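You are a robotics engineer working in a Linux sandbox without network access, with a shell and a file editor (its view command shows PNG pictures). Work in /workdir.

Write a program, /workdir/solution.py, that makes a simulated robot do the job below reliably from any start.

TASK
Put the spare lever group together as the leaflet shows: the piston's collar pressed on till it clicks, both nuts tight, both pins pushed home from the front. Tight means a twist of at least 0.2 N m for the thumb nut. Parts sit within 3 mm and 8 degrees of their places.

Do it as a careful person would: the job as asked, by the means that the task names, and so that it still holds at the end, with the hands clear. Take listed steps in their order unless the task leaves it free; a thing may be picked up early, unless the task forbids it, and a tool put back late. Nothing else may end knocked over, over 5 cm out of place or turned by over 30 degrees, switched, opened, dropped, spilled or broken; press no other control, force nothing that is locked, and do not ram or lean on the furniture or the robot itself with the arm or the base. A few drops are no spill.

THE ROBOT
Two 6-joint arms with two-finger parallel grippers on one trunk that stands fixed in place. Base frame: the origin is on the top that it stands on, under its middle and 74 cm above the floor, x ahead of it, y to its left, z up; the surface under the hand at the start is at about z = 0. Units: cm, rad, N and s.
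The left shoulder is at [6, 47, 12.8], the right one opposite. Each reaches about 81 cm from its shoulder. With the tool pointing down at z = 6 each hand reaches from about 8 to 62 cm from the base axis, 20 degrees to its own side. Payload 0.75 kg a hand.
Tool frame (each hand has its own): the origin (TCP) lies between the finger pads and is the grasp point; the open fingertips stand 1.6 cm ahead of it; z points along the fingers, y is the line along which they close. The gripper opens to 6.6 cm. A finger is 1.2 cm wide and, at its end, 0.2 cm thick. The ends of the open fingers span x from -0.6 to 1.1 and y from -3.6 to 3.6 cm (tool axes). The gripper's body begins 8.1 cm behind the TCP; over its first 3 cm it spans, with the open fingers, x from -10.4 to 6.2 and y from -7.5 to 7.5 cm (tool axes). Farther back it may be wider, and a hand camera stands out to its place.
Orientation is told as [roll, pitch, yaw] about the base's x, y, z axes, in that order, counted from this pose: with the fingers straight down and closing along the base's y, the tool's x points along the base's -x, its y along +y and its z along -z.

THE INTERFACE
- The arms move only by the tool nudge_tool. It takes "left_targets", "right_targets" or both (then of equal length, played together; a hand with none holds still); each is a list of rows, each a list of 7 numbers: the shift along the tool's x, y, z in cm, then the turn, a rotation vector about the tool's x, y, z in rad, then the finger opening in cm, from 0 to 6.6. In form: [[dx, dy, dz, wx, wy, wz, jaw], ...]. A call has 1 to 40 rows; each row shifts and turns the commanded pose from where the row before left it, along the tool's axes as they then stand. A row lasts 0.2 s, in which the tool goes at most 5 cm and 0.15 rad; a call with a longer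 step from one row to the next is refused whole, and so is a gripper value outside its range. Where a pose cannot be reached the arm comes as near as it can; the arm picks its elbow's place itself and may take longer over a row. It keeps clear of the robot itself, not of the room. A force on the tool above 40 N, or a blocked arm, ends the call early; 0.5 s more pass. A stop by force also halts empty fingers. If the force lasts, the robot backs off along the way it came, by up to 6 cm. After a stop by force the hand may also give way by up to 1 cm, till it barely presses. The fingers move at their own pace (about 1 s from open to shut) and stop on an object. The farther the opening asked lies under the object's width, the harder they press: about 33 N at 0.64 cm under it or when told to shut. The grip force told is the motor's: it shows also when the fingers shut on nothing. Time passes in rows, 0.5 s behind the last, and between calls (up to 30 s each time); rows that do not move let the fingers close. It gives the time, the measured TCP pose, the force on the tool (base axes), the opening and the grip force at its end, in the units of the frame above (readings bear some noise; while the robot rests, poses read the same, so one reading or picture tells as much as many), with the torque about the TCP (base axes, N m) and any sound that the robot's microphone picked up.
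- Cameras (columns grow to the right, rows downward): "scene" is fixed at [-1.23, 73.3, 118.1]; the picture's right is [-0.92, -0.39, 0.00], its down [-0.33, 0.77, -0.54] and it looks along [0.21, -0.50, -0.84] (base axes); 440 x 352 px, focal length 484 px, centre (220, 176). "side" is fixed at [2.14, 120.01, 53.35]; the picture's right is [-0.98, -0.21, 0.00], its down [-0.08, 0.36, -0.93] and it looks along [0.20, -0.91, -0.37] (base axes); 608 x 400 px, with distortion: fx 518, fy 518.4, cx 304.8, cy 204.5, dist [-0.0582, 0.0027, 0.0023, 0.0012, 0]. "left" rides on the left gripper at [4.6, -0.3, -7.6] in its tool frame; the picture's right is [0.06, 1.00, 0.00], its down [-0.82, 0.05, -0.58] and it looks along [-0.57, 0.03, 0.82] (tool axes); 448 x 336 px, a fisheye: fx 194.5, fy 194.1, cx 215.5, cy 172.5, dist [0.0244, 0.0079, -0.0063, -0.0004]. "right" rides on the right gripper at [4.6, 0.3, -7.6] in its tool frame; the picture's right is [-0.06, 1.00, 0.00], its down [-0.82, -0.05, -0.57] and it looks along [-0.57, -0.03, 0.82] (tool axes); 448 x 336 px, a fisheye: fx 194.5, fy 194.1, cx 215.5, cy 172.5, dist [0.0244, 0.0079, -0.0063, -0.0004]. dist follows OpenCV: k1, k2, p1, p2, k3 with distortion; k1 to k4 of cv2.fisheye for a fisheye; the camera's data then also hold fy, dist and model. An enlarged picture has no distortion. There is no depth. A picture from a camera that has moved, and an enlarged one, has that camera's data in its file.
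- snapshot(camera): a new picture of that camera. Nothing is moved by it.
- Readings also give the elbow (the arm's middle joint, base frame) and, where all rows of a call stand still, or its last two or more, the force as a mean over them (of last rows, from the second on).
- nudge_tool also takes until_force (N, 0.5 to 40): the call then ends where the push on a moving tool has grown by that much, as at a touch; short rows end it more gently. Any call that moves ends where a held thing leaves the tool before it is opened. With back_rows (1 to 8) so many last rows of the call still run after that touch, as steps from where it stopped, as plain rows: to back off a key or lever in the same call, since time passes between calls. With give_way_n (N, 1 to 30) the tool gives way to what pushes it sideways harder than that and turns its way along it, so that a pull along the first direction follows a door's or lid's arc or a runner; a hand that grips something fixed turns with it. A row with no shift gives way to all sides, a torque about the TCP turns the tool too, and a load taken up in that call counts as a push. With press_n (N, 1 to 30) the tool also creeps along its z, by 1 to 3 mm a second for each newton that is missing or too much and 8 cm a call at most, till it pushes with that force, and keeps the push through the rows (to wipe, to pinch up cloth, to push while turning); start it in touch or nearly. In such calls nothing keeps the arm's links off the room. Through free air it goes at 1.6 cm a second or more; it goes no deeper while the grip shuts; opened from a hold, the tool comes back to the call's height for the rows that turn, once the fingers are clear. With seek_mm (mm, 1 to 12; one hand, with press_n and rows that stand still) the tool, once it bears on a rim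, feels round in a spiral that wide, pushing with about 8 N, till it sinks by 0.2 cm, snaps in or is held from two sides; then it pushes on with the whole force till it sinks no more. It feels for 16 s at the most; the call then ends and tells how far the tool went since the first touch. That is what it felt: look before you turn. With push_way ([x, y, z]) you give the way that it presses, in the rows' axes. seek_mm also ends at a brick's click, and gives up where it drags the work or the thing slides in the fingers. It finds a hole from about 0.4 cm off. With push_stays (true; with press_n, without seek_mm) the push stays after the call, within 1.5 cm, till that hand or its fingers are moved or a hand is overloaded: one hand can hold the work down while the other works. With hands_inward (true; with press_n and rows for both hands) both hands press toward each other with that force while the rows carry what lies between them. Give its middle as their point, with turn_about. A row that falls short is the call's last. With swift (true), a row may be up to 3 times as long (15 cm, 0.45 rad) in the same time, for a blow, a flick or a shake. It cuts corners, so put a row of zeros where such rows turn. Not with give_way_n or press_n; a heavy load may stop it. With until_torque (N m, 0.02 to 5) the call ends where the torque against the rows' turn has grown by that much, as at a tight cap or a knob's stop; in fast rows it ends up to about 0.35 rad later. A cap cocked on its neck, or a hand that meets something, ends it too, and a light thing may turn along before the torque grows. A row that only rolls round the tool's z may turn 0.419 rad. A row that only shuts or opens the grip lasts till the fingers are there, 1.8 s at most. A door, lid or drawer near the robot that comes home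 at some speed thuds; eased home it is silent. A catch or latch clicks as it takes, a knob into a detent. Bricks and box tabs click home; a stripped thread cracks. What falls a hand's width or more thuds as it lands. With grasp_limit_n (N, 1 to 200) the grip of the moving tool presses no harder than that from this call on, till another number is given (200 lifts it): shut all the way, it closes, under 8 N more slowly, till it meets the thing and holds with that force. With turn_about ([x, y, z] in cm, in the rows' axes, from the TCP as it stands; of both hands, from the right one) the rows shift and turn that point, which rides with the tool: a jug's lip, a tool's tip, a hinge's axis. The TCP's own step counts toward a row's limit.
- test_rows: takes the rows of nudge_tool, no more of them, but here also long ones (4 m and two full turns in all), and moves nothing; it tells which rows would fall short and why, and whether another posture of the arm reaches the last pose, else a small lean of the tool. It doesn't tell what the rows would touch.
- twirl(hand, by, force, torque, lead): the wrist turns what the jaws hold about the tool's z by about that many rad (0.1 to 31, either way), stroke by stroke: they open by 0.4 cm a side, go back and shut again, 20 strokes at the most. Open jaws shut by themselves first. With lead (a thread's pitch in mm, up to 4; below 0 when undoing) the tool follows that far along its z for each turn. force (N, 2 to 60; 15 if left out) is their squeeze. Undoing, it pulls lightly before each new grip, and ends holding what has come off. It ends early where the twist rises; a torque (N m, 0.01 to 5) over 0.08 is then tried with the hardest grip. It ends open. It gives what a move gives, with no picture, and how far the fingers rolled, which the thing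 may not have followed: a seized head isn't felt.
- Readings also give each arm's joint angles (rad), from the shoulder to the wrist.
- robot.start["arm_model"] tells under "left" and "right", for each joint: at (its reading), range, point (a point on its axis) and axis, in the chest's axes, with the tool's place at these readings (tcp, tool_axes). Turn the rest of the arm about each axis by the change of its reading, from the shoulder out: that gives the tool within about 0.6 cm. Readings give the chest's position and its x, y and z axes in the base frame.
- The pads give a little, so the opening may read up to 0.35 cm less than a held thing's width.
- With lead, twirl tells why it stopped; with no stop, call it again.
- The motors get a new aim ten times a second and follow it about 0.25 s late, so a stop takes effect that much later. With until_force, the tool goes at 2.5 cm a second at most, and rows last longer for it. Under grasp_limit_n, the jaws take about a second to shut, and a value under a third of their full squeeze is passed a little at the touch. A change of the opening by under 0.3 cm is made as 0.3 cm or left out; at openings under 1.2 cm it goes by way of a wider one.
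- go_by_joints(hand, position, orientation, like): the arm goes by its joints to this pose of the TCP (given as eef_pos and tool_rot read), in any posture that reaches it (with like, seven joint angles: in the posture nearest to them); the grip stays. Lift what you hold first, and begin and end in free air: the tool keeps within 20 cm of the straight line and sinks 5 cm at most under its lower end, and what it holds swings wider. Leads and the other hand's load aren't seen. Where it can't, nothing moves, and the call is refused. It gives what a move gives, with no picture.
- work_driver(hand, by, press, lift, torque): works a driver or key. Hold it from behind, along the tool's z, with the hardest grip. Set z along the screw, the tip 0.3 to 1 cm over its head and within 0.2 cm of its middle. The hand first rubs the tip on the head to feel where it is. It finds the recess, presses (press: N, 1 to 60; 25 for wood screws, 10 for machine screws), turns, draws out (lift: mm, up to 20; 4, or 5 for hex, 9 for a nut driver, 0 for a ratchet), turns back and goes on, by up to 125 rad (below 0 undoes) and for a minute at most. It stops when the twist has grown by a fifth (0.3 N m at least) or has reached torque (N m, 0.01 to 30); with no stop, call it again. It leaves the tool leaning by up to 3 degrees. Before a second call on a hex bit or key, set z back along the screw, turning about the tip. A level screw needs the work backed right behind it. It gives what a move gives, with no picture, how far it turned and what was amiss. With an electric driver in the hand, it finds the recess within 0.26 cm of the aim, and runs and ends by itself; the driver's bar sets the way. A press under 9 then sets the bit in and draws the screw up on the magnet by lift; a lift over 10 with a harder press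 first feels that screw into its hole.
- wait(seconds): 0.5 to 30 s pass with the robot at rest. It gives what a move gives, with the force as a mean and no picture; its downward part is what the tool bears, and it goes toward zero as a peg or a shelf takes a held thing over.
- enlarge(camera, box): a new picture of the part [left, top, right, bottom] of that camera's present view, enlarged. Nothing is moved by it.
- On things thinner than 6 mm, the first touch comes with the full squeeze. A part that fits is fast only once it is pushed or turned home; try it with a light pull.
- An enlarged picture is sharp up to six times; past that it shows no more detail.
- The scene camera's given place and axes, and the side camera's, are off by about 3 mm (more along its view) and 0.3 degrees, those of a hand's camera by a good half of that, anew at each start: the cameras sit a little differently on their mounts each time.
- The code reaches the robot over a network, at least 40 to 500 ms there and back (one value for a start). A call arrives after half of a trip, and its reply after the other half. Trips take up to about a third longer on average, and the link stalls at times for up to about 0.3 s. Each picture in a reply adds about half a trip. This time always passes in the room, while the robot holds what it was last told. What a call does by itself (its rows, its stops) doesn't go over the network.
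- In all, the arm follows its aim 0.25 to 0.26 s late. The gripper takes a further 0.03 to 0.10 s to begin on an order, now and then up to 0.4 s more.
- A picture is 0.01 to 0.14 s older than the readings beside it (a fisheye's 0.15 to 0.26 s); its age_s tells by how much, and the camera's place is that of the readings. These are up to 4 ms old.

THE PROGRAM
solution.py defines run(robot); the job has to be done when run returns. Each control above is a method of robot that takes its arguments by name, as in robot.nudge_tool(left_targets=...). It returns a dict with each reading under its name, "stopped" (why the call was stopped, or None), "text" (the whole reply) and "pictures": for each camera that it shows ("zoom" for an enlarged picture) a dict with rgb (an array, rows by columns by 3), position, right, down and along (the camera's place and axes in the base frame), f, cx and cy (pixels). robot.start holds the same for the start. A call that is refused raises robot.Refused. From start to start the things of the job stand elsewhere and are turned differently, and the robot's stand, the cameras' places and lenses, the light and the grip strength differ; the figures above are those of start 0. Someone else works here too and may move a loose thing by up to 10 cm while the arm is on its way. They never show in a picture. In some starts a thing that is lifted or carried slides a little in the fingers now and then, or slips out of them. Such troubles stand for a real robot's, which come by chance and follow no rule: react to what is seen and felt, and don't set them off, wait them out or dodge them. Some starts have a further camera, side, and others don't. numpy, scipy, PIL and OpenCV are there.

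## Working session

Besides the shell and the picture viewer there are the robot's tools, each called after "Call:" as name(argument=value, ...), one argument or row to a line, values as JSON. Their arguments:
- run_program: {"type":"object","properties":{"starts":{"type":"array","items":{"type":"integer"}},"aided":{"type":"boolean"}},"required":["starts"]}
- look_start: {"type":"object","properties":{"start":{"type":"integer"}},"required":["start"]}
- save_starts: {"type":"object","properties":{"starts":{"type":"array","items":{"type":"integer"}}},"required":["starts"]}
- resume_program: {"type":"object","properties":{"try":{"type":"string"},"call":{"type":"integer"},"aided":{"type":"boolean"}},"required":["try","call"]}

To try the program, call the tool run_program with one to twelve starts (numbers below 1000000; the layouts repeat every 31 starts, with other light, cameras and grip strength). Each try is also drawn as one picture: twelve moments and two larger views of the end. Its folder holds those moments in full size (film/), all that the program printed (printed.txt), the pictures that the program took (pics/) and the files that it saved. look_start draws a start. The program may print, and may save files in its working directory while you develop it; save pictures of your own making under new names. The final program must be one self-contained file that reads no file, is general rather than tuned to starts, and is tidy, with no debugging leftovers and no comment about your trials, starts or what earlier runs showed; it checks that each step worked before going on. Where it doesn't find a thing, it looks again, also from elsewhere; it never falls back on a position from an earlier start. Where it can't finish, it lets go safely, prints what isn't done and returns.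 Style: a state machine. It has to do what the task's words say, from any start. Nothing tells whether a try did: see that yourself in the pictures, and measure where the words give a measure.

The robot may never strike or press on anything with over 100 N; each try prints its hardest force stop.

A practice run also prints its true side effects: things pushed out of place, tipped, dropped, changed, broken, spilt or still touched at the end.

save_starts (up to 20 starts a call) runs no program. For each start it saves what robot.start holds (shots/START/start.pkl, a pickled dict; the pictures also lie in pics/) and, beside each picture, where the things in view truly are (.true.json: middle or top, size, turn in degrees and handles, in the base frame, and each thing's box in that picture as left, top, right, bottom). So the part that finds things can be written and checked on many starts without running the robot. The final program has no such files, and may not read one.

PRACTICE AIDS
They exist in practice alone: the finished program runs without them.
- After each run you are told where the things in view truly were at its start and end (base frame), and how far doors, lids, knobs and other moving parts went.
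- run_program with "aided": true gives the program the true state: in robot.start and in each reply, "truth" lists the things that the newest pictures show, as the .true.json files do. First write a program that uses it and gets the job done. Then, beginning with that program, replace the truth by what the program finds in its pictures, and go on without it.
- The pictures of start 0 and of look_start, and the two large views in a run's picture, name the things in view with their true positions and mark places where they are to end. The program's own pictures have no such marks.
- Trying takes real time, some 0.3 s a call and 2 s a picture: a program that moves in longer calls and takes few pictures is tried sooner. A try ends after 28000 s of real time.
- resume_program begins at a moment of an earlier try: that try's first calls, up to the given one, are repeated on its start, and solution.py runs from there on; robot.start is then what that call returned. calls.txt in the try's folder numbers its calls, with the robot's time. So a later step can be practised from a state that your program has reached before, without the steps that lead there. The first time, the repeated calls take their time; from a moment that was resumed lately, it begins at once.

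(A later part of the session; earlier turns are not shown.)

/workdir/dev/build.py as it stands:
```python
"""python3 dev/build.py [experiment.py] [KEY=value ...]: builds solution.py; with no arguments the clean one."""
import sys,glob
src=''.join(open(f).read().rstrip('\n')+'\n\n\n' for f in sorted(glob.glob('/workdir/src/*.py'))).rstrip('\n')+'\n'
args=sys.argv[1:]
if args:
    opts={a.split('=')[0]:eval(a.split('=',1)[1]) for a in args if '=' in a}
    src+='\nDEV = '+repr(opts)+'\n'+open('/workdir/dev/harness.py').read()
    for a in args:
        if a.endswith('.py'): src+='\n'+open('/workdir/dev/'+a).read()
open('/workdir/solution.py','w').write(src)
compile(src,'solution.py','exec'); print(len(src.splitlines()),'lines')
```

```bash
cd /workdir; python3 dev/build.py; python3 dev/lint.py | grep -v "unused local"; awk 'length>130' solution.py; cp solution.py dev/clean_1430.py; cp -r src /tmp/src_1430; wc -l solution.py; head -40 solution.py; grep -n "open(\|truth\|imwrite\|pickle" solution.py | head
```

```text
2958 lines
2958 solution.py
"""Puts the spare lever group together as its leaflet shows.

The parts are found by fitting their shapes to the edges in the cameras' pictures. One filter keeps the poses of the
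parts, of the cameras and of the arms' joints, so that each look from a hand also corrects that hand's aim. `Job` is
the state machine: it takes the leaflet's steps in order, checks each one, and searches or grips anew after a trouble.
"""
import itertools
import math
from contextlib import suppress
from functools import partial

import cv2
import numpy as np
from scipy import ndimage
from scipy.spatial import ConvexHull
from scipy.spatial.transform import Rotation

# ---------------------------------------------------------------- geometry (cm, rad)

EYE = np.eye(3)
UP = np.array([0.0, 0.0, 1.0])
DOWNWARD = np.diag([-1.0, 1.0, -1.0])
CUBE = np.array(list(itertools.product((-1.0, 1.0), repeat=3)))


def rot(v):
    return cv2.Rodrigues(np.asarray(v, float).reshape(3, 1))[0]


def rotvec(R):
    return Rotation.from_matrix(R).as_rotvec()


def rot_x(a):
    c, s = math.cos(a), math.sin(a)
    return np.array([[1.0, 0, 0], [0, c, -s], [0, s, c]])


def rot_y(a):
    c, s = math.cos(a), math.sin(a)
```

Call:
run_program(
  starts=[1058,1059,1060,1061,1062,1063,1064,1065,1066,1067,1068,1069],
)

```text
start 1058: the program ran to its end; ended at 1722 s after 905 calls; force stops 0; side effects: none; picture: runs/105_start1058/film.png
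truly, at the start (base frame, cm): spare group head middle [30.5, 7.3, 7.9], turned -99.0 degrees; cylinder liner middle [44.3, 16.4, 3.2], turned -71.0 degrees; piston middle [49.2, 34.8, 6.4], turned -63.0 degrees; piston seal middle [23.7, 31.1, 0.4], turned 146.0 degrees; piston seal middle [17.0, 0.6, 0.4], turned -157.0 degrees; spacer ring middle [45.0, 5.6, 0.4], turned 44.0 degrees; cylinder cover middle [27.8, -16.8, 2.3], turned -109.0 degrees; hand lever middle [36.5, -26.8, 3.9], turned -109.0 degrees; cross pin middle [27.4, -26.8, 3.4], turned -109.0 degrees; cross pin middle [25.8, -31.5, 3.4], turned -109.0 degrees; piston collar middle [32.0, 26.3, 0.8], turned 108.0 degrees; thumb nut middle [18.2, -23.1, 1.6], turned -109.0 degrees; thumb nut middle [16.3, -28.8, 1.6], turned -109.0 degrees; parts board middle [28.0, -23.8, 2.4], turned -109.0 degrees; lever group leaflet middle [62.7, -1.2, 13.3], turned -91.0 degrees; mill crank middle [41.6, 49.2, 16.3], turned -90.0 degrees
truly, at the end (base frame, cm): spare group head middle [30.5, 7.3, 7.9], turned -99.0 degrees; cylinder liner middle [31.2, 11.2, 6.4], turned -76.0 degrees; piston middle [31.1, 11.2, 9.4], turned 81.0 degrees; piston seal middle [31.1, 11.1, 5.8], turned 125.0 degrees; piston seal middle [31.1, 11.1, 4.2], turned -144.0 degrees; spacer ring middle [31.1, 11.1, 5.0], turned 35.0 degrees; cylinder cover middle [31.1, 11.1, 10.1], turned 81.0 degrees; hand lever middle [30.3, 5.8, 14.8], turned -99.0 degrees; cross pin middle [31.4, 16.0, 14.8], turned -91.0 degrees; cross pin middle [30.7, 11.3, 14.8], turned -89.0 degrees; piston collar middle [31.1, 11.2, 7.1], turned 98.0 degrees; thumb nut middle [26.5, 11.9, 11.4], turned -86.0 degrees; thumb nut middle [35.6, 10.5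, 11.4], turned 0.0 degrees; mill crank middle [41.6, 49.2, 16.3], turned -90.0 degrees; crank nut middle [41.6, 53.4, 16.3], turned -90.0 degrees; mill hopper middle [41.6, 53.4, 11.5], turned -90.0 degrees
The lever group is put together.

start 1059: the program ran to its end; ended at 1419 s after 921 calls; force stops 0; side effects: none; picture: runs/105_start1059/film.png
truly, at the start (base frame, cm): spare group head middle [36.8, -7.1, 7.9], turned 12.0 degrees; cylinder liner middle [37.6, 12.2, 3.2], turned 84.0 degrees; piston middle [43.6, 23.6, 6.4], turned -108.0 degrees; piston seal middle [21.6, 22.0, 0.4], turned 66.0 degrees; piston seal middle [13.9, 1.3, 0.4], turned -15.0 degrees; spacer ring middle [30.5, 26.8, 0.4], turned 137.0 degrees; cylinder cover middle [35.6, -24.0, 2.3], turned -95.0 degrees; hand lever middle [46.5, -31.5, 3.9], turned -95.0 degrees; cross pin middle [37.7, -33.7, 3.4], turned -95.0 degrees; cross pin middle [37.3, -38.7, 3.4], turned -95.0 degrees; piston collar middle [25.7, 14.2, 0.8], turned -96.0 degrees; thumb nut middle [26.0, -31.9, 1.6], turned 175.0 degrees; thumb nut middle [27.4, -38.4, 1.6], turned -95.0 degrees; crank nut middle [41.6, 43.4, 16.3], turned -90.0 degrees; mill crank middle [41.6, 39.2, 16.3], turned -90.0 degrees; mill hopper middle [41.6, 43.4, 11.5], turned -90.0 degrees
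truly, at the end (base frame, cm): spare group head middle [36.8, -7.1, 7.9], turned 12.0 degrees; cylinder liner middle [33.0, -7.9, 6.4], turned 152.0 degrees; piston middle [33.0, -7.9, 9.4], turned 12.0 degrees; piston seal middle [33.0, -7.9, 4.2], turned -147.0 degrees; piston seal middle [33.0, -7.9, 5.8], turned 108.0 degrees; spacer ring middle [33.0, -7.9, 5.0], turned 144.0 degrees; cylinder cover middle [33.0, -7.9, 10.1], turned -168.0 degrees; hand lever middle [38.2, -6.7, 14.8], turned 13.0 degrees; cross pin middle [28.4, -9.3, 14.8], turned 14.0 degrees; cross pin middle [33.1, -8.3, 14.8], turned 13.0 degrees; piston collar middle [33.0, -7.9, 7.1], turned -33.0 degrees; thumb nut middle [33.9, -12.4, 11.4], turned 75.0 degrees; thumb nut middle [32.0, -3.4, 11.4], turned -36.0 degrees; crank nut middle [41.6, 43.4, 16.3], turned -90.0 degrees; mill crank middle [41.6, 39.2, 16.3], turned -90.0 degrees; mill hopper middle [41.6, 43.4, 11.5], turned -90.0 degrees
Trouble while trying to put the spacer ring on: the left arm stopped in row 11 (left hand): the held thing left the tool; the commanded pose is now the measured one
Trouble while trying to put the collar on: the right arm stopped in row 10 (right hand): the held thing left the tool; the commanded pose is now the measured one
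Trouble while trying to put the collar on: the right arm stopped in row 5 (right hand): the held thing left the tool; the commanded pose is now the measured one
The lever group is put together.

start 1060: the program ran to its end; ended at 1259 s after 797 calls; force stops 0; side effects: none; picture: runs/105_start1060/film.png
truly, at the start (base frame, cm): spare group head middle [23.3, -0.9, 7.9], turned -154.0 degrees; cylinder liner middle [38.3, 18.1, 3.2], turned 11.0 degrees; piston middle [42.7, 27.5, 6.4], turned -118.0 degrees; piston seal middle [15.1, 18.6, 0.4], turned 135.0 degrees; piston seal middle [41.1, -0.8, 0.4], turned 45.0 degrees; spacer ring middle [25.9, 31.8, 0.4], turned 49.0 degrees; cylinder cover middle [22.0, -18.7, 2.3], turned -96.0 degrees; hand lever middle [32.8, -26.4, 3.9], turned -96.0 degrees; cross pin middle [23.9, -28.4, 3.4], turned -96.0 degrees; cross pin middle [23.4, -33.4, 3.4], turned -96.0 degrees; piston collar middle [25.2, 15.9, 0.8], turned -120.0 degrees; thumb nut middle [14.2, -26.9, 1.6], turned -96.0 degrees; thumb nut middle [13.6, -32.9, 1.6], turned -96.0 degrees; crank nut middle [36.6, 48.4, 16.3], turned -90.0 degrees; mill crank middle [36.6, 44.2, 16.3], turned -90.0 degrees; mill hopper middle [36.6, 48.4, 11.5], turned -90.0 degrees
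truly, at the end (base frame, cm): spare group head middle [23.3, -0.9, 7.9], turned -154.0 degrees; cylinder liner middle [27.0, 0.8, 6.4], turned -144.0 degrees; piston middle [26.9, 0.8, 9.4], turned -154.0 degrees; piston seal middle [26.9, 0.8, 5.8], turned -143.0 degrees; piston seal middle [26.9, 0.8, 4.2], turned 24.0 degrees; spacer ring middle [26.9, 0.8, 5.0], turned 32.0 degrees; cylinder cover middle [26.9, 0.8, 10.1], turned -155.0 degrees; hand lever middle [22.1, -1.6, 14.8], turned -154.0 degrees; cross pin middle [31.1, 3.2, 14.8], turned -151.0 degrees; cross pin middle [26.7, 1.1, 14.8], turned -145.0 degrees; piston collar middle [26.9, 0.8, 7.1], turned -65.0 degrees; thumb nut middle [28.9, -3.3, 11.4], turned -88.0 degrees; thumb nut middle [25.0, 5.0, 11.4], turned 24.0 degrees; crank nut middle [36.6, 48.4, 16.3], turned -90.0 degrees; mill crank middle [36.6, 44.2, 16.3], turned -90.0 degrees; mill hopper middle [36.6, 48.4, 11.5], turned -90.0 degrees
The lever group is put together.

start 1061: the program ran to its end; ended at 1450 s after 881 calls; force stops 0; side effects: none; picture: runs/105_start1061/film.png
truly, at the start (base frame, cm): spare group head middle [38.2, -10.4, 7.9], turned -2.0 degrees; cylinder liner middle [20.1, -7.7, 3.2], turned 103.0 degrees; piston middle [47.6, 24.2, 6.4], turned -82.0 degrees; piston seal middle [35.2, 18.1, 0.4], turned 108.0 degrees; piston seal middle [36.8, 26.3, 0.4], turned 78.0 degrees; spacer ring middle [24.6, 9.3, 0.4], turned -165.0 degrees; cylinder cover middle [36.3, -29.2, 2.3], turned -90.0 degrees; hand lever middle [47.8, -35.7, 3.9], turned -90.0 degrees; cross pin middle [39.2, -38.7, 3.4], turned -90.0 degrees; cross pin middle [39.3, -43.7, 3.4], turned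 -90.0 degrees; piston collar middle [38.1, 4.8, 0.8], turned -103.0 degrees; thumb nut middle [29.0, -36.3, 1.6], turned -150.0 degrees; thumb nut middle [29.7, -46.2, 1.6], turned 47.0 degrees; crank nut middle [41.6, 43.4, 16.3], turned -90.0 degrees; mill crank middle [41.6, 39.2, 16.3], turned -90.0 degrees; mill hopper middle [41.6, 43.4, 11.5], turned -90.0 degrees
truly, at the end (base frame, cm): spare group head middle [38.2, -10.4, 7.9], turned -3.0 degrees; cylinder liner middle [34.2, -10.3, 6.4], turned 105.0 degrees; piston middle [34.3, -10.2, 9.4], turned 178.0 degrees; piston seal middle [34.2, -10.2, 5.8], turned 36.0 degrees; piston seal middle [34.2, -10.2, 4.2], turned 38.0 degrees; spacer ring middle [34.3, -10.2, 5.0], turned -98.0 degrees; cylinder cover middle [34.3, -10.3, 10.1], turned 177.0 degrees; hand lever middle [39.7, -10.4, 14.8], turned -2.0 degrees; cross pin middle [29.4, -10.4, 14.8], turned -1.0 degrees; cross pin middle [34.2, -10.6, 14.8], turned 1.0 degrees; piston collar middle [34.3, -10.2, 7.1], turned -135.0 degrees; thumb nut middle [34.4, -5.7, 11.4], turned -175.0 degrees; thumb nut middle [34.0, -14.9, 11.4], turned -36.0 degrees; crank nut middle [41.6, 43.4, 16.3], turned -90.0 degrees; mill crank middle [41.6, 39.2, 16.3], turned -90.0 degrees; mill hopper middle [41.6, 43.4, 11.5], turned -90.0 degrees
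The lever group is put together.

start 1062: the program ran to its end; ended at 1306 s after 828 calls; force stops 0; side effects: none; picture: runs/105_start1062/film.png
truly, at the start (base frame, cm): spare group head middle [31.2, -7.7, 7.9], turned -160.0 degrees; cylinder liner middle [23.8, 7.9, 3.2], turned -17.0 degrees; piston middle [44.5, 10.3, 6.4], turned 38.0 degrees; piston seal middle [27.3, 19.5, 0.4], turned -98.0 degrees; piston seal middle [23.2, 28.7, 0.4], turned -137.0 degrees; spacer ring middle [45.8, 28.9, 0.4], turned 135.0 degrees; cylinder cover middle [31.4, -28.0, 2.3], turned -94.0 degrees; hand lever middle [42.4, -35.3, 3.9], turned -94.0 degrees; cross pin middle [33.7, -37.6, 3.4], turned -94.0 degrees; cross pin middle [33.3, -42.6, 3.4], turned -94.0 degrees; piston collar middle [32.5, 12.3, 0.8], turned -111.0 degrees; thumb nut middle [23.8, -36.5, 1.6], turned -94.0 degrees; thumb nut middle [23.4, -42.5, 1.6], turned -94.0 degrees; crank nut middle [41.6, 43.4, 16.3], turned -90.0 degrees; mill crank middle [41.6, 39.2, 16.3], turned -90.0 degrees; mill hopper middle [41.6, 43.4, 11.5], turned -90.0 degrees
truly, at the end (base frame, cm): spare group head middle [31.2, -7.7, 7.9], turned -160.0 degrees; cylinder liner middle [34.9, -6.3, 6.4], turned -30.0 degrees; piston middle [34.9, -6.3, 9.4], turned 21.0 degrees; piston seal middle [34.9, -6.3, 4.2], turned 80.0 degrees; piston seal middle [34.9, -6.3, 5.8], turned 42.0 degrees; spacer ring middle [34.9, -6.3, 5.0], turned 23.0 degrees; cylinder cover middle [34.8, -6.3, 10.1], turned -160.0 degrees; hand lever middle [29.8, -8.2, 14.8], turned -160.0 degrees; cross pin middle [39.2, -4.2, 14.8], turned -152.0 degrees; cross pin middle [34.7, -5.9, 14.8],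 turned -156.0 degrees; piston collar middle [34.9, -6.3, 7.1], turned -140.0 degrees; thumb nut middle [36.5, -10.6, 11.4], turned -69.0 degrees; thumb nut middle [33.3, -2.0, 11.4], turned -39.0 degrees; crank nut middle [41.6, 43.4, 16.3], turned -90.0 degrees; mill crank middle [41.6, 39.2, 16.3], turned -90.0 degrees; mill hopper middle [41.6, 43.4, 11.5], turned -90.0 degrees
The lever group is put together.

start 1063: the program ran to its end; ended at 1303 s after 839 calls; force stops 0; side effects: none; picture: runs/105_start1063/film.png
truly, at the start (base frame, cm): spare group head middle [32.7, -6.7, 7.9], turned -84.0 degrees; cylinder liner middle [19.4, 9.4, 3.2], turned 123.0 degrees; piston middle [39.7, 23.3, 6.4], turned -118.0 degrees; piston seal middle [19.2, -1.9, 0.4], turned -154.0 degrees; piston seal middle [10.3, 25.7, 0.4], turned -173.0 degrees; spacer ring middle [48.1, -1.4, 0.4], turned 65.0 degrees; cylinder cover middle [30.1, -25.4, 2.3], turned -89.0 degrees; hand lever middle [41.7, -31.7, 3.9], turned -89.0 degrees; cross pin middle [33.2, -34.8, 3.4], turned -89.0 degrees; cross pin middle [33.3, -39.8, 3.4], turned -89.0 degrees; piston collar middle [37.6, 8.8, 0.8], turned -92.0 degrees; thumb nut middle [23.3, -34.5, 1.6], turned -89.0 degrees; thumb nut middle [23.4, -40.5, 1.6], turned -89.0 degrees; crank nut middle [41.6, 43.4, 16.3], turned -90.0 degrees; mill crank middle [41.6, 39.2, 16.3], turned -90.0 degrees; mill hopper middle [41.6, 43.4, 11.5], turned -90.0 degrees
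truly, at the end (base frame, cm): spare group head middle [32.7, -6.7, 7.9], turned -84.0 degrees; cylinder liner middle [32.4, -2.7, 6.4], turned 96.0 degrees; piston middle [32.3, -2.8, 9.4], turned 95.0 degrees; piston seal middle [32.3, -2.8, 4.2], turned -152.0 degrees; piston seal middle [32.4, -2.7, 5.8], turned -5.0 degrees; cylinder cover middle [32.3, -2.8, 10.1], turned -85.0 degrees; hand lever middle [32.9, -8.1, 14.8], turned -84.0 degrees; cross pin middle [31.4, 2.0, 14.8], turned -81.0 degrees; cross pin middle [31.9, -2.8, 14.8], turned -81.0 degrees; piston collar middle [32.3, -2.8, 7.1], turned -102.0 degrees; thumb nut middle [36.9, -2.3, 11.4], turned -87.0 degrees; thumb nut middle [27.7, -3.2, 11.4], turned -137.0 degrees; crank nut middle [41.6, 43.4, 16.3], turned -90.0 degrees; mill crank middle [41.6, 39.2, 16.3], turned -90.0 degrees; mill hopper middle [41.6, 43.4, 11.5], turned -90.0 degrees; ring burr middle [41.6, 43.4, 8.0], turned -90.0 degrees
Trouble while trying to put a pin in: the right arm fell short
Trouble while trying to put a pin in: the right arm fell short
The lever group is put together.

start 1064: the program ran to its end; ended at 1498 s after 929 calls; force stops 0; side effects: none; picture: runs/105_start1064/film.png
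truly, at the start (base frame, cm): spare group head middle [36.3, 4.2, 7.9], turned -90.0 degrees; cylinder liner middle [44.6, 23.1, 3.2], turned 109.0 degrees; piston middle [44.7, 34.4, 6.4], turned -83.0 degrees; piston seal middle [13.1, 35.6, 0.4], turned -31.0 degrees; piston seal middle [23.8, 10.5, 0.4], turned -175.0 degrees; spacer ring middle [22.0, 21.5, 0.4], turned 154.0 degrees; cylinder cover middle [30.3, -17.8, 2.3], turned -111.0 degrees; hand lever middle [38.6, -28.1, 3.9], turned -111.0 degrees; cross pin middle [29.5, -27.7, 3.4], turned -111.0 degrees; cross pin middle [27.7, -32.4, 3.4], turned -111.0 degrees; piston collar middle [33.5, 23.2, 0.8], turned -76.0 degrees; thumb nut middle [20.5, -23.6, 1.6], turned -111.0 degrees; thumb nut middle [18.8, -30.2, 1.6], turned -149.0 degrees; parts board middle [30.2, -24.8, 2.4], turned -111.0 degrees; lever group leaflet middle [64.0, 4.4, 13.3], turned -90.0 degrees; mill crank middle [41.6, 49.2, 16.3], turned -90.0 degrees
truly, at the end (base frame, cm): spare group head middle [36.3, 4.2, 7.9], turned -90.0 degrees; cylinder liner middle [36.3, 8.2, 6.4], turned -156.0 degrees; piston middle [36.3, 8.2, 9.4], turned 90.0 degrees; piston seal middle [36.3, 8.2, 4.2], turned 91.0 degrees; spacer ring middle [36.3, 8.2, 5.0], turned 154.0 degrees; cylinder cover middle [36.2, 8.2, 10.1], turned 89.0 degrees; hand lever middle [36.3, 2.7, 14.8], turned -91.0 degrees; cross pin middle [35.9, 13.0, 14.8], turned 61.0 degrees; cross pin middle [35.9, 8.2, 14.8], turned -81.0 degrees; piston collar middle [36.3, 8.2, 7.1], turned -100.0 degrees; thumb nut middle [40.9, 8.2, 11.4], turned -46.0 degrees; thumb nut middle [31.7, 8.3, 11.4], turned -177.0 degrees; mill crank middle [41.6, 49.2, 16.3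], turned -90.0 degrees; crank nut middle [41.6, 53.4, 16.3], turned -90.0 degrees; mill hopper middle [41.6, 53.4, 11.5], turned -90.0 degrees; ring burr middle [41.6, 53.4, 8.0], turned -90.0 degrees
The lever group is put together.

start 1065: the program ran to its end; ended at 1480 s after 913 calls; force stops 0; side effects: none; picture: runs/105_start1065/film.png
truly, at the start (base frame, cm): spare group head middle [36.6, 6.1, 7.9], turned -93.0 degrees; cylinder liner middle [23.1, 9.8, 3.2], turned 133.0 degrees; piston middle [47.5, 33.5, 6.4], turned -79.0 degrees; piston seal middle [17.4, 31.2, 0.4], turned -158.0 degrees; piston seal middle [37.0, 33.2, 0.4], turned 134.0 degrees; spacer ring middle [49.0, 16.5, 0.4], turned 136.0 degrees; cylinder cover middle [31.5, -17.6, 2.3], turned -121.0 degrees; hand lever middle [37.9, -29.2, 3.9], turned -121.0 degrees; cross pin middle [29.1, -27.2, 3.4], turned -121.0 degrees; cross pin middle [26.5, -31.5, 3.4], turned -121.0 degrees; piston collar middle [27.3, 26.7, 0.8], turned -60.0 degrees; thumb nut middle [20.9, -21.7, 1.6], turned -121.0 degrees; thumb nut middle [17.2, -28.3, 1.6], turned -85.0 degrees; parts board middle [30.3, -24.5, 2.4], turned -121.0 degrees; lever group leaflet middle [64.1, 1.7, 13.3], turned -89.0 degrees; mill crank middle [41.6, 49.2, 16.3], turned -90.0 degrees
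truly, at the end (base frame, cm): spare group head middle [36.6, 6.1, 7.9], turned -93.0 degrees; cylinder liner middle [36.9, 10.1, 6.4], turned 131.0 degrees; piston middle [36.8, 10.1, 9.4], turned 87.0 degrees; piston seal middle [36.9, 10.1, 4.2], turned -21.0 degrees; piston seal middle [36.8, 10.1, 5.8], turned 36.0 degrees; spacer ring middle [36.9, 10.1, 5.0], turned -160.0 degrees; cylinder cover middle [36.8, 10.0, 10.1], turned 86.0 degrees; hand lever middle [36.6, 4.6, 14.8], turned -93.0 degrees; cross pin middle [36.7, 14.9, 14.8], turned -86.0 degrees; cross pin middle [36.4, 10.0, 14.8], turned -84.0 degrees; piston collar middle [36.8, 10.1, 7.1], turned -78.0 degrees; thumb nut middle [41.4, 9.8, 11.4], turned -157.0 degrees; thumb nut middle [32.2, 10.4, 11.4], turned -112.0 degrees; mill crank middle [41.6, 49.2, 16.3], turned -90.0 degrees; crank nut middle [41.6, 53.4, 16.3], turned -90.0 degrees; mill hopper middle [41.6, 53.4, 11.5], turned -90.0 degrees
Trouble while trying to put the first seal on: the left arm stopped in row 11 (left hand): the held thing left the tool; the commanded pose is now the measured one
The lever group is put together.

start 1066: the program ran to its end; ended at 1496 s after 897 calls; force stops 0; side effects: none; picture: runs/105_start1066/film.png
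truly, at the start (base frame, cm): spare group head middle [39.3, 6.4, 7.9], turned -74.0 degrees; cylinder liner middle [29.6, 23.5, 3.2], turned 173.0 degrees; piston middle [46.1, 31.8, 6.4], turned -139.0 degrees; piston seal middle [29.0, 37.8, 0.4], turned 118.0 degrees; piston seal middle [9.7, 15.1, 0.4], turned 73.0 degrees; spacer ring middle [24.2, 12.1, 0.4], turned -131.0 degrees; cylinder cover middle [28.6, -12.9, 2.3], turned -91.0 degrees; hand lever middle [40.0, -19.7, 3.9], turned -91.0 degrees; cross pin middle [31.4, -22.5, 3.4], turned -91.0 degrees; cross pin middle [31.3, -27.5, 3.4], turned -91.0 degrees; piston collar middle [40.7, 24.3, 0.8], turned -97.0 degrees; thumb nut middle [20.0, -21.4, 1.6], turned 146.0 degrees; thumb nut middle [21.4, -27.8, 1.6], turned -91.0 degrees; parts board middle [31.0, -19.5, 2.4], turned -91.0 degrees; lever group leaflet middle [62.0, 0.5, 13.3], turned -85.0 degrees; mill crank middle [41.6, 49.2, 16.3], turned -90.0 degrees
truly, at the end (base frame, cm): spare group head middle [39.3, 6.4, 7.9], turned -74.0 degrees; cylinder liner middle [38.2, 10.2, 6.4], turned 150.0 degrees; piston middle [38.2, 10.1, 9.4], turned 106.0 degrees; piston seal middle [38.2, 10.2, 4.2], turned 84.0 degrees; piston seal middle [38.2, 10.2, 5.8], turned 42.0 degrees; spacer ring middle [38.2, 10.1, 5.0], turned -118.0 degrees; cylinder cover middle [38.2, 10.1, 10.1], turned -74.0 degrees; hand lever middle [39.8, 5.0, 14.8], turned -74.0 degrees; cross pin middle [36.5, 14.7, 14.8], turned -68.0 degrees; cross pin middle [37.8, 10.0, 14.8], turned -64.0 degrees; piston collar middle [38.2, 10.1, 7.1], turned -82.0 degrees; thumb nut middle [33.8, 9.0, 11.4], turned 119.0 degrees; thumb nut middle [42.6, 11.5, 11.4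], turned -9.0 degrees; mill crank middle [41.6, 49.2, 16.3], turned -90.0 degrees; crank nut middle [41.6, 53.4, 16.3], turned -90.0 degrees; mill hopper middle [41.6, 53.4, 11.5], turned -90.0 degrees
The lever group is put together.

start 1067: the program ran to its end; ended at 1504 s after 909 calls; force stops 0; side effects: none; picture: runs/105_start1067/film.png
truly, at the start (base frame, cm): spare group head middle [40.4, -1.2, 7.9], turned -140.0 degrees; cylinder liner middle [20.6, 3.1, 3.2], turned -56.0 degrees; piston middle [47.5, 25.6, 6.4], turned -84.0 degrees; piston seal middle [38.3, 35.8, 0.4], turned -99.0 degrees; piston seal middle [23.2, 31.4, 0.4], turned 175.0 degrees; spacer ring middle [46.4, 17.0, 0.4], turned 76.0 degrees; cylinder cover middle [24.3, -21.4, 2.3], turned -95.0 degrees; hand lever middle [35.2, -28.9, 3.9], turned -95.0 degrees; cross pin middle [26.4, -31.1, 3.4], turned -95.0 degrees; cross pin middle [26.0, -36.0, 3.4], turned -95.0 degrees; piston collar middle [35.0, 19.5, 0.8], turned 141.0 degrees; thumb nut middle [16.6, -29.8, 1.6], turned -95.0 degrees; thumb nut middle [16.1, -35.8, 1.6], turned -95.0 degrees; parts board middle [26.3, -28.0, 2.4], turned -95.0 degrees; lever group leaflet middle [63.9, -1.7, 13.3], turned -90.0 degrees; mill crank middle [41.6, 44.2, 16.3], turned -90.0 degrees
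truly, at the end (base frame, cm): spare group head middle [40.4, -1.2, 7.9], turned -140.0 degrees; cylinder liner middle [43.4, 1.4, 6.4], turned -28.0 degrees; piston middle [43.4, 1.3, 9.4], turned -140.0 degrees; piston seal middle [43.4, 1.4, 5.8], turned 130.0 degrees; piston seal middle [43.4, 1.4, 4.2], turned -5.0 degrees; spacer ring middle [43.4, 1.3, 5.0], turned 25.0 degrees; cylinder cover middle [43.4, 1.3, 10.1], turned 40.0 degrees; hand lever middle [39.3, -2.2, 14.8], turned -139.0 degrees; cross pin middle [46.8, 4.8, 14.8], turned -136.0 degrees; cross pin middle [43.1, 1.6, 14.8], turned -112.0 degrees; piston collar middle [43.4, 1.3, 7.1], turned 40.0 degrees; thumb nut middle [40.5, 4.9, 11.4], turned 91.0 degrees; thumb nut middle [46.4, -2.1, 11.4], turned 70.0 degrees; crank nut middle [41.6, 48.4, 16.3], turned -90.0 degrees; mill crank middle [41.6, 44.2, 16.3], turned -90.0 degrees; mill hopper middle [41.6, 48.4, 11.5], turned -90.0 degrees
Trouble while trying to put the spacer ring on: the spacer ring is not where it was
Trouble while trying to tighten a thumb nut: the fingers are not level with the thumb nut
The lever group is put together.

start 1068: the program ran to its end; ended at 1473 s after 793 calls; force stops 0; side effects: none; picture: runs/105_start1068/film.png
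truly, at the start (base frame, cm): spare group head middle [26.9, -8.4, 7.9], turned 7.0 degrees; cylinder liner middle [41.6, 5.4, 3.2], turned -69.0 degrees; piston middle [34.1, 23.3, 6.4], turned -94.0 degrees; piston seal middle [14.0, 16.2, 0.4], turned 80.0 degrees; piston seal middle [36.1, 15.5, 0.4], turned 126.0 degrees; spacer ring middle [46.5, -4.4, 0.4], turned -24.0 degrees; cylinder cover middle [27.6, -29.9, 2.3], turned -68.0 degrees; hand lever middle [40.7, -31.7, 3.9], turned -68.0 degrees; cross pin middle [33.9, -37.6, 3.4], turned -68.0 degrees; cross pin middle [35.8, -42.3, 3.4], turned -68.0 degrees; piston collar middle [45.0, 15.2, 0.8], turned -96.0 degrees; thumb nut middle [23.8, -39.6, 1.6], turned 154.0 degrees; thumb nut middle [26.8, -46.5, 1.6], turned -68.0 degrees; crank nut middle [41.6, 43.4, 16.3], turned -90.0 degrees; mill crank middle [41.6, 39.2, 16.3], turned -90.0 degrees; mill hopper middle [41.6, 43.4, 11.5], turned -90.0 degrees
truly, at the end (base frame, cm): spare group head middle [26.9, -8.4, 7.9], turned 7.0 degrees; cylinder liner middle [23.0, -8.9, 6.4], turned 1.0 degrees; piston middle [23.0, -8.9, 9.4], turned -173.0 degrees; piston seal middle [23.0, -8.9, 4.2], turned -106.0 degrees; piston seal middle [23.0, -8.9, 5.8], turned -64.0 degrees; cylinder cover middle [23.1, -8.9, 10.1], turned 7.0 degrees; hand lever middle [28.4, -8.2, 14.8], turned 7.0 degrees; cross pin middle [18.3, -9.9, 14.8], turned 6.0 degrees; cross pin middle [23.1, -9.3, 14.8], turned 4.0 degrees; piston collar middle [23.0, -8.9, 7.1], turned 169.0 degrees; thumb nut middle [23.5, -13.5, 11.4], turned 72.0 degrees; thumb nut middle [22.4, -4.3, 11.4], turned -89.0 degrees; crank nut middle [41.6, 43.4, 16.3], turned -90.0 degrees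; mill crank middle [41.6, 39.2, 16.3], turned -90.0 degrees; mill hopper middle [41.6, 43.4, 11.5], turned -90.0 degrees; ring burr middle [41.6, 43.4, 8.0], turned -90.0 degrees
The lever group is put together.

start 1069: the program ran to its end; ended at 1590 s after 881 calls; force stops 0; side effects: none; picture: runs/105_start1069/film.png
truly, at the start (base frame, cm): spare group head middle [35.7, -1.4, 7.9], turned -88.0 degrees; cylinder liner middle [27.9, 24.9, 3.2], turned -58.0 degrees; piston middle [45.2, 23.5, 6.4], turned 54.0 degrees; piston seal middle [45.0, 14.8, 0.4], turned -47.0 degrees; piston seal middle [45.8, -7.1, 0.4], turned 91.0 degrees; spacer ring middle [30.4, 16.0, 0.4], turned -74.0 degrees; cylinder cover middle [34.5, -23.1, 2.3], turned -92.0 degrees; hand lever middle [45.7, -30.1, 3.9], turned -92.0 degrees; cross pin middle [36.9, -32.7, 3.4], turned -92.0 degrees; cross pin middle [36.7, -37.7, 3.4], turned -92.0 degrees; piston collar middle [46.7, 4.3, 0.8], turned -103.0 degrees; thumb nut middle [27.1, -31.8, 1.6], turned -92.0 degrees; thumb nut middle [26.0, -39.6, 1.6], turned -146.0 degrees; crank nut middle [41.6, 43.4, 16.3], turned -90.0 degrees; mill crank middle [41.6, 39.2, 16.3], turned -90.0 degrees; mill hopper middle [41.6, 43.4, 11.5], turned -90.0 degrees
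truly, at the end (base frame, cm): spare group head middle [35.7, -1.4, 7.9], turned -88.0 degrees; cylinder liner middle [35.5, 2.5, 6.4], turned -65.0 degrees; piston middle [35.5, 2.5, 9.4], turned -87.0 degrees; piston seal middle [35.5, 2.5, 5.8], turned -31.0 degrees; spacer ring middle [35.5, 2.5, 5.0], turned -36.0 degrees; cylinder cover middle [35.5, 2.5, 10.1], turned 92.0 degrees; hand lever middle [35.8, -2.9, 14.8], turned -88.0 degrees; cross pin middle [34.9, 7.3, 14.8], turned -84.0 degrees; cross pin middle [35.1, 2.5, 14.8], turned -85.0 degrees; piston collar middle [35.5, 2.5, 7.1], turned -79.0 degrees; thumb nut middle [30.9, 2.4, 11.4], turned 131.0 degrees; thumb nut middle [40.1, 2.8, 11.4], turned 165.0 degrees; crank nut middle [41.6, 43.4, 16.3], turned -90.0 degrees; mill crank middle [41.6, 39.2, 16.3], turned -90.0 degrees; mill hopper middle [41.6, 43.4, 11.5], turned -90.0 degrees; ring burr middle [41.6, 43.4, 8.0], turned -90.0 degrees
The lever group is put together.
```

```bash
cd /workdir; cat dev/chk.py; python3 dev/chk.py <<'EOF'
1058 30.5 7.3 -99 30.3 5.8 31.4 16.0 30.7 11.3 26.5 11.9 35.6 10.5 31.1 11.1
1059 36.8 -7.1 12 38.2 -6.7 28.4 -9.3 33.1 -8.3 33.9 -12.4 32.0 -3.4 33.0 -7.9
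1060 23.3 -0.9 -154 22.1 -1.6 31.1 3.2 26.7 1.1 28.9 -3.3 25.0 5.0 26.9 0.8
1061 38.2 -10.4 -3 39.7 -10.4 29.4 -10.4 34.2 -10.6 34.4 -5.7 34.0 -14.9 34.3 -10.3
1062 31.2 -7.7 -160 29.8 -8.2 39.2 -4.2 34.7 -5.9 36.5 -10.6 33.3 -2.0 34.8 -6.3
1063 32.7 -6.7 -84 32.9 -8.1 31.4 2.0 31.9 -2.8 36.9 -2.3 27.7 -3.2 32.3 -2.8
1064 36.3 4.2 -90 36.3 2.7 35.9 13.0 35.9 8.2 40.9 8.2 31.7 8.3 36.2 8.2
1065 36.6 6.1 -93 36.6 4.6 36.7 14.9 36.4 10.0 41.4 9.8 32.2 10.4 36.8 10.0
1066 39.3 6.4 -74 39.8 5.0 36.5 14.7 37.8 10.0 33.8 9.0 42.6 11.5 38.2 10.1
1067 40.4 -1.2 -140 39.3 -2.2 46.8 4.8 43.1 1.6 40.5 4.9 46.4 -2.1 43.4 1.3
1068 26.9 -8.4 7 28.4 -8.2 18.3 -9.9 23.1 -9.3 23.5 -13.5 22.4 -4.3 23.1 -8.9
1069 35.7 -1.4 -88 35.8 -2.9 34.9 7.3 35.1 2.5 30.9 2.4 40.1 2.8 35.5 2.5
EOF
ls runs/105_start1064 runs/105_start1064/film; cmp solution.py dev/clean_1430.py && echo same
```

```text
"""rows: start hx hy hyaw  levx levy  p1x p1y p2x p2y  n1x n1y n2x n2y covx covy -> offsets in the head's frame"""
import sys,numpy as np
for l in sys.stdin:
    v=list(map(float,l.split()))
    if not v: continue
    a=np.radians(v[3]); R=np.array([[np.cos(a),-np.sin(a)],[np.sin(a),np.cos(a)]]); b=np.array(v[1:3])-R[:,0]*4.0
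    P=(np.array(v[4:]).reshape(-1,2)-b)@R
    lev=P[0]-(5.42,0); pins=P[1:3][np.argsort(P[1:3,0])]-[(-4.8,-.39),(0,-.39)]; nuts=P[3:5][np.argsort(P[3:5,1])]-[(0,-4.6),(0,4.6)]
    allp=np.vstack([lev,pins,nuts,P[5]]); print(int(v[0]),np.linalg.norm(allp,axis=1).round(2),'pin depth off',pins[:,1].round(2))
1058 [0.1  0.11 0.04 0.11 0.08 0.15] pin depth off [-0.08 -0.04]
1059 [0.11 0.13 0.13 0.06 0.08 0.12] pin depth off [-0.02 -0.01]
1060 [0.11 0.12 0.11 0.12 0.02 0.05] pin depth off [0.12 0.08]
1061 [0.11 0.07 0.02 0.12 0.11 0.14] pin depth off [-0.07 -0.02]
1062 [0.07 0.18 0.14 0.09 0.06 0.16] pin depth off [-0.16 -0.1 ]
1063 [0.05 0.01 0.04 0.01 0.07 0.08] pin depth off [0.01 0.  ]
1064 [0.08 0.01 0.01 0.1  0.   0.1 ] pin depth off [-0.01 -0.01]
1065 [0.11 0.03 0.12 0.07 0.05 0.09] pin depth off [ 0.03 -0.01]
1066 [0.11 0.05 0.14 0.03 0.02 0.15] pin depth off [-0.01 -0.06]
1067 [0.09 0.1  0.13 0.01 0.06 0.1 ] pin depth off [-0.09 -0.02]
1068 [0.09 0.1  0.13 0.05 0.04 0.17] pin depth off [-0.05 -0.04]
1069 [0.1  0.13 0.11 0.07 0.07 0.11] pin depth off [-0.11 -0.07]
runs/105_start1064:
calls.txt
film
film.png
pics
printed.txt
solution.py

runs/105_start1064/film:
00_0s.png
01_41s.png
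02_79s.png
03_132s.png
04_208s.png
05_327s.png
06_512s.png
07_632s.png
08_788s.png
09_980s.png
10_1280s.png
11_1498s.png
same
```

View /workdir/runs/105_start1064/film.png

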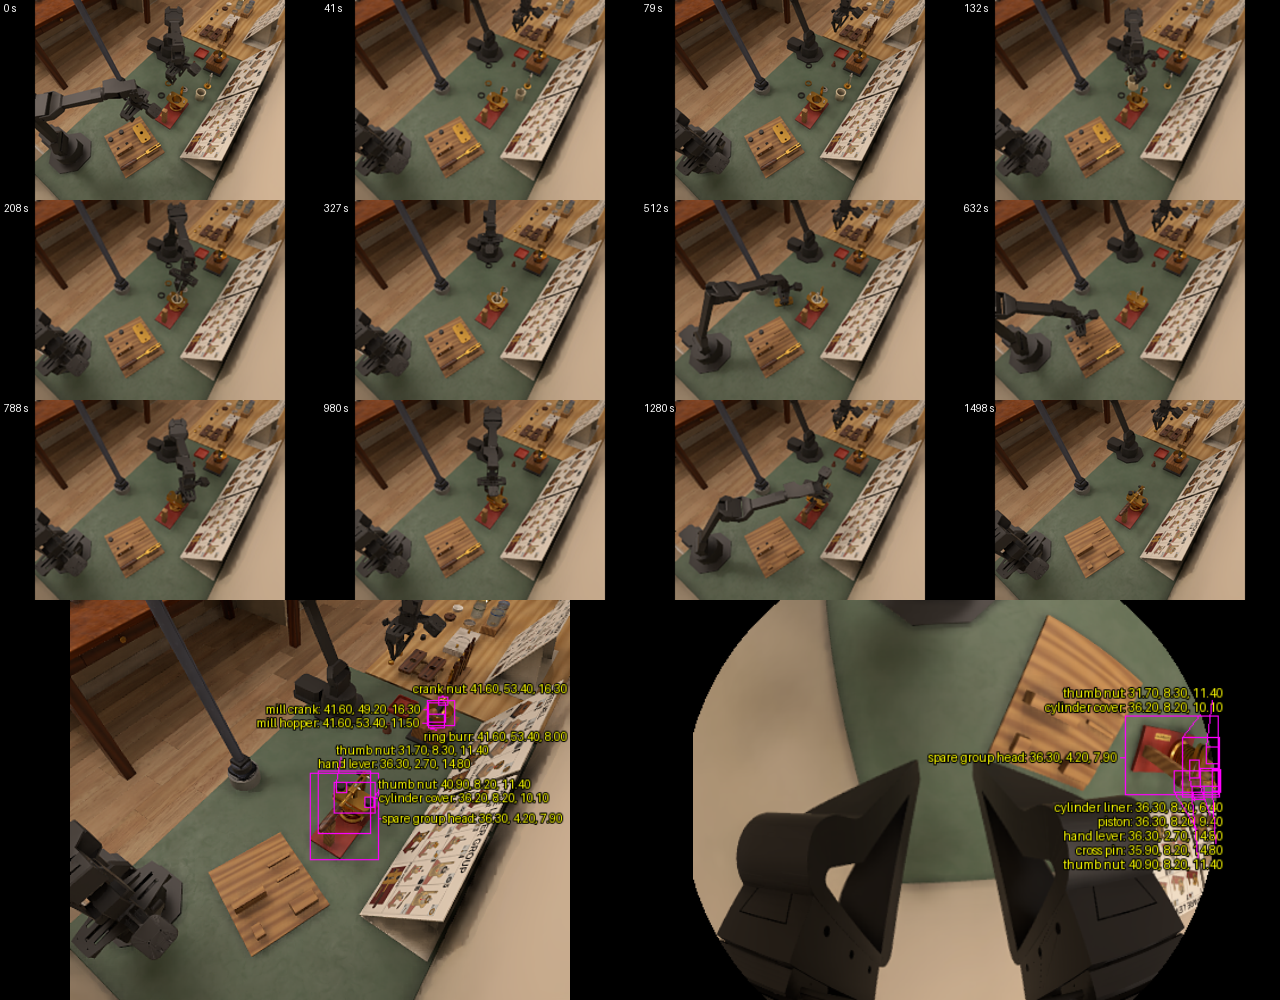

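```bash
cd /workdir; for s in 1063 1064 1067 1068 1069; do echo $s; ls runs/105_start$s/pics | grep png | wc -l; ls runs/105_start$s/pics | grep png | tail -8 | tr '\n' ' '; echo; done; cat dev/mont.py; tail -12 runs/105_start1064/calls.txt | cut -c1-200
```

```text
1063
230
855_left.png 857_zoom.png 859_zoom.png 874_zoom.png 878_left.png 880_zoom.png 882_zoom.png 894_zoom.png 
1064
255
945_right.png 947_zoom.png 949_zoom.png 961_zoom.png 968_left.png 970_zoom.png 972_zoom.png 988_zoom.png 
1067
251
930_right.png 932_zoom.png 935_zoom.png 947_zoom.png 953_left.png 955_zoom.png 957_zoom.png 967_zoom.png 
1068
226
819_right.png 821_zoom.png 823_zoom.png 832_zoom.png 835_right.png 837_zoom.png 839_zoom.png 849_zoom.png 
1069
239
898_right.png 900_zoom.png 902_zoom.png 918_zoom.png 921_right.png 923_zoom.png 925_zoom.png 938_zoom.png 
import sys
from PIL import Image, ImageDraw
def mont(files,out,cols=3,size=560,rot=False):
    ims=[Image.open(f).convert('RGB') if isinstance(f,str) else Image.fromarray(f) for f in files]
    rows=(len(ims)+cols-1)//cols
    o=Image.new('RGB',(cols*size,rows*size))
    for i,im in enumerate(ims):
        s=size/max(im.size); im=im.resize((int(im.width*s),int(im.height*s)),Image.LANCZOS)
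        if rot: im=im.rotate(180)
        ImageDraw.Draw(im).text((3,3),files[i].split('/')[-1] if isinstance(files[i],str) else str(i),fill=(255,255,0))
        o.paste(im,((i%cols)*size,(i//cols)*size))
    o.save(out)
if __name__=='__main__':
    mont(sys.argv[4:],sys.argv[1],int(sys.argv[2]),abs(int(sys.argv[3])),int(sys.argv[3])<0)
918 1477.8 s nudge_tool
919 1478.8 s nudge_tool
920 1479.8 s nudge_tool
921 1481.1 s nudge_tool
922 1482.1 s nudge_tool
923 1483.6 s nudge_tool
924 1484.6 s nudge_tool
925 1486.2 s nudge_tool
926 1486.4 s enlarge
927 1488.5 s nudge_tool
928 1497.1 s nudge_tool
929 1498.1 s nudge_tool
```

```bash
cd /workdir; python3 dev/mont.py /tmp/m105.png 3 400 runs/105_start1064/pics/{970_zoom,972_zoom,988_zoom}.png runs/105_start1067/pics/{955_zoom,957_zoom,967_zoom}.png runs/105_start1063/pics/894_zoom.png runs/105_start1068/pics/849_zoom.png runs/105_start1069/pics/938_zoom.png
python3 dev/mont.py /tmp/m105b.png 2 600 runs/105_start{1063,1068,1069,1059}/film/11_*.png
```

```text
(no output)
```

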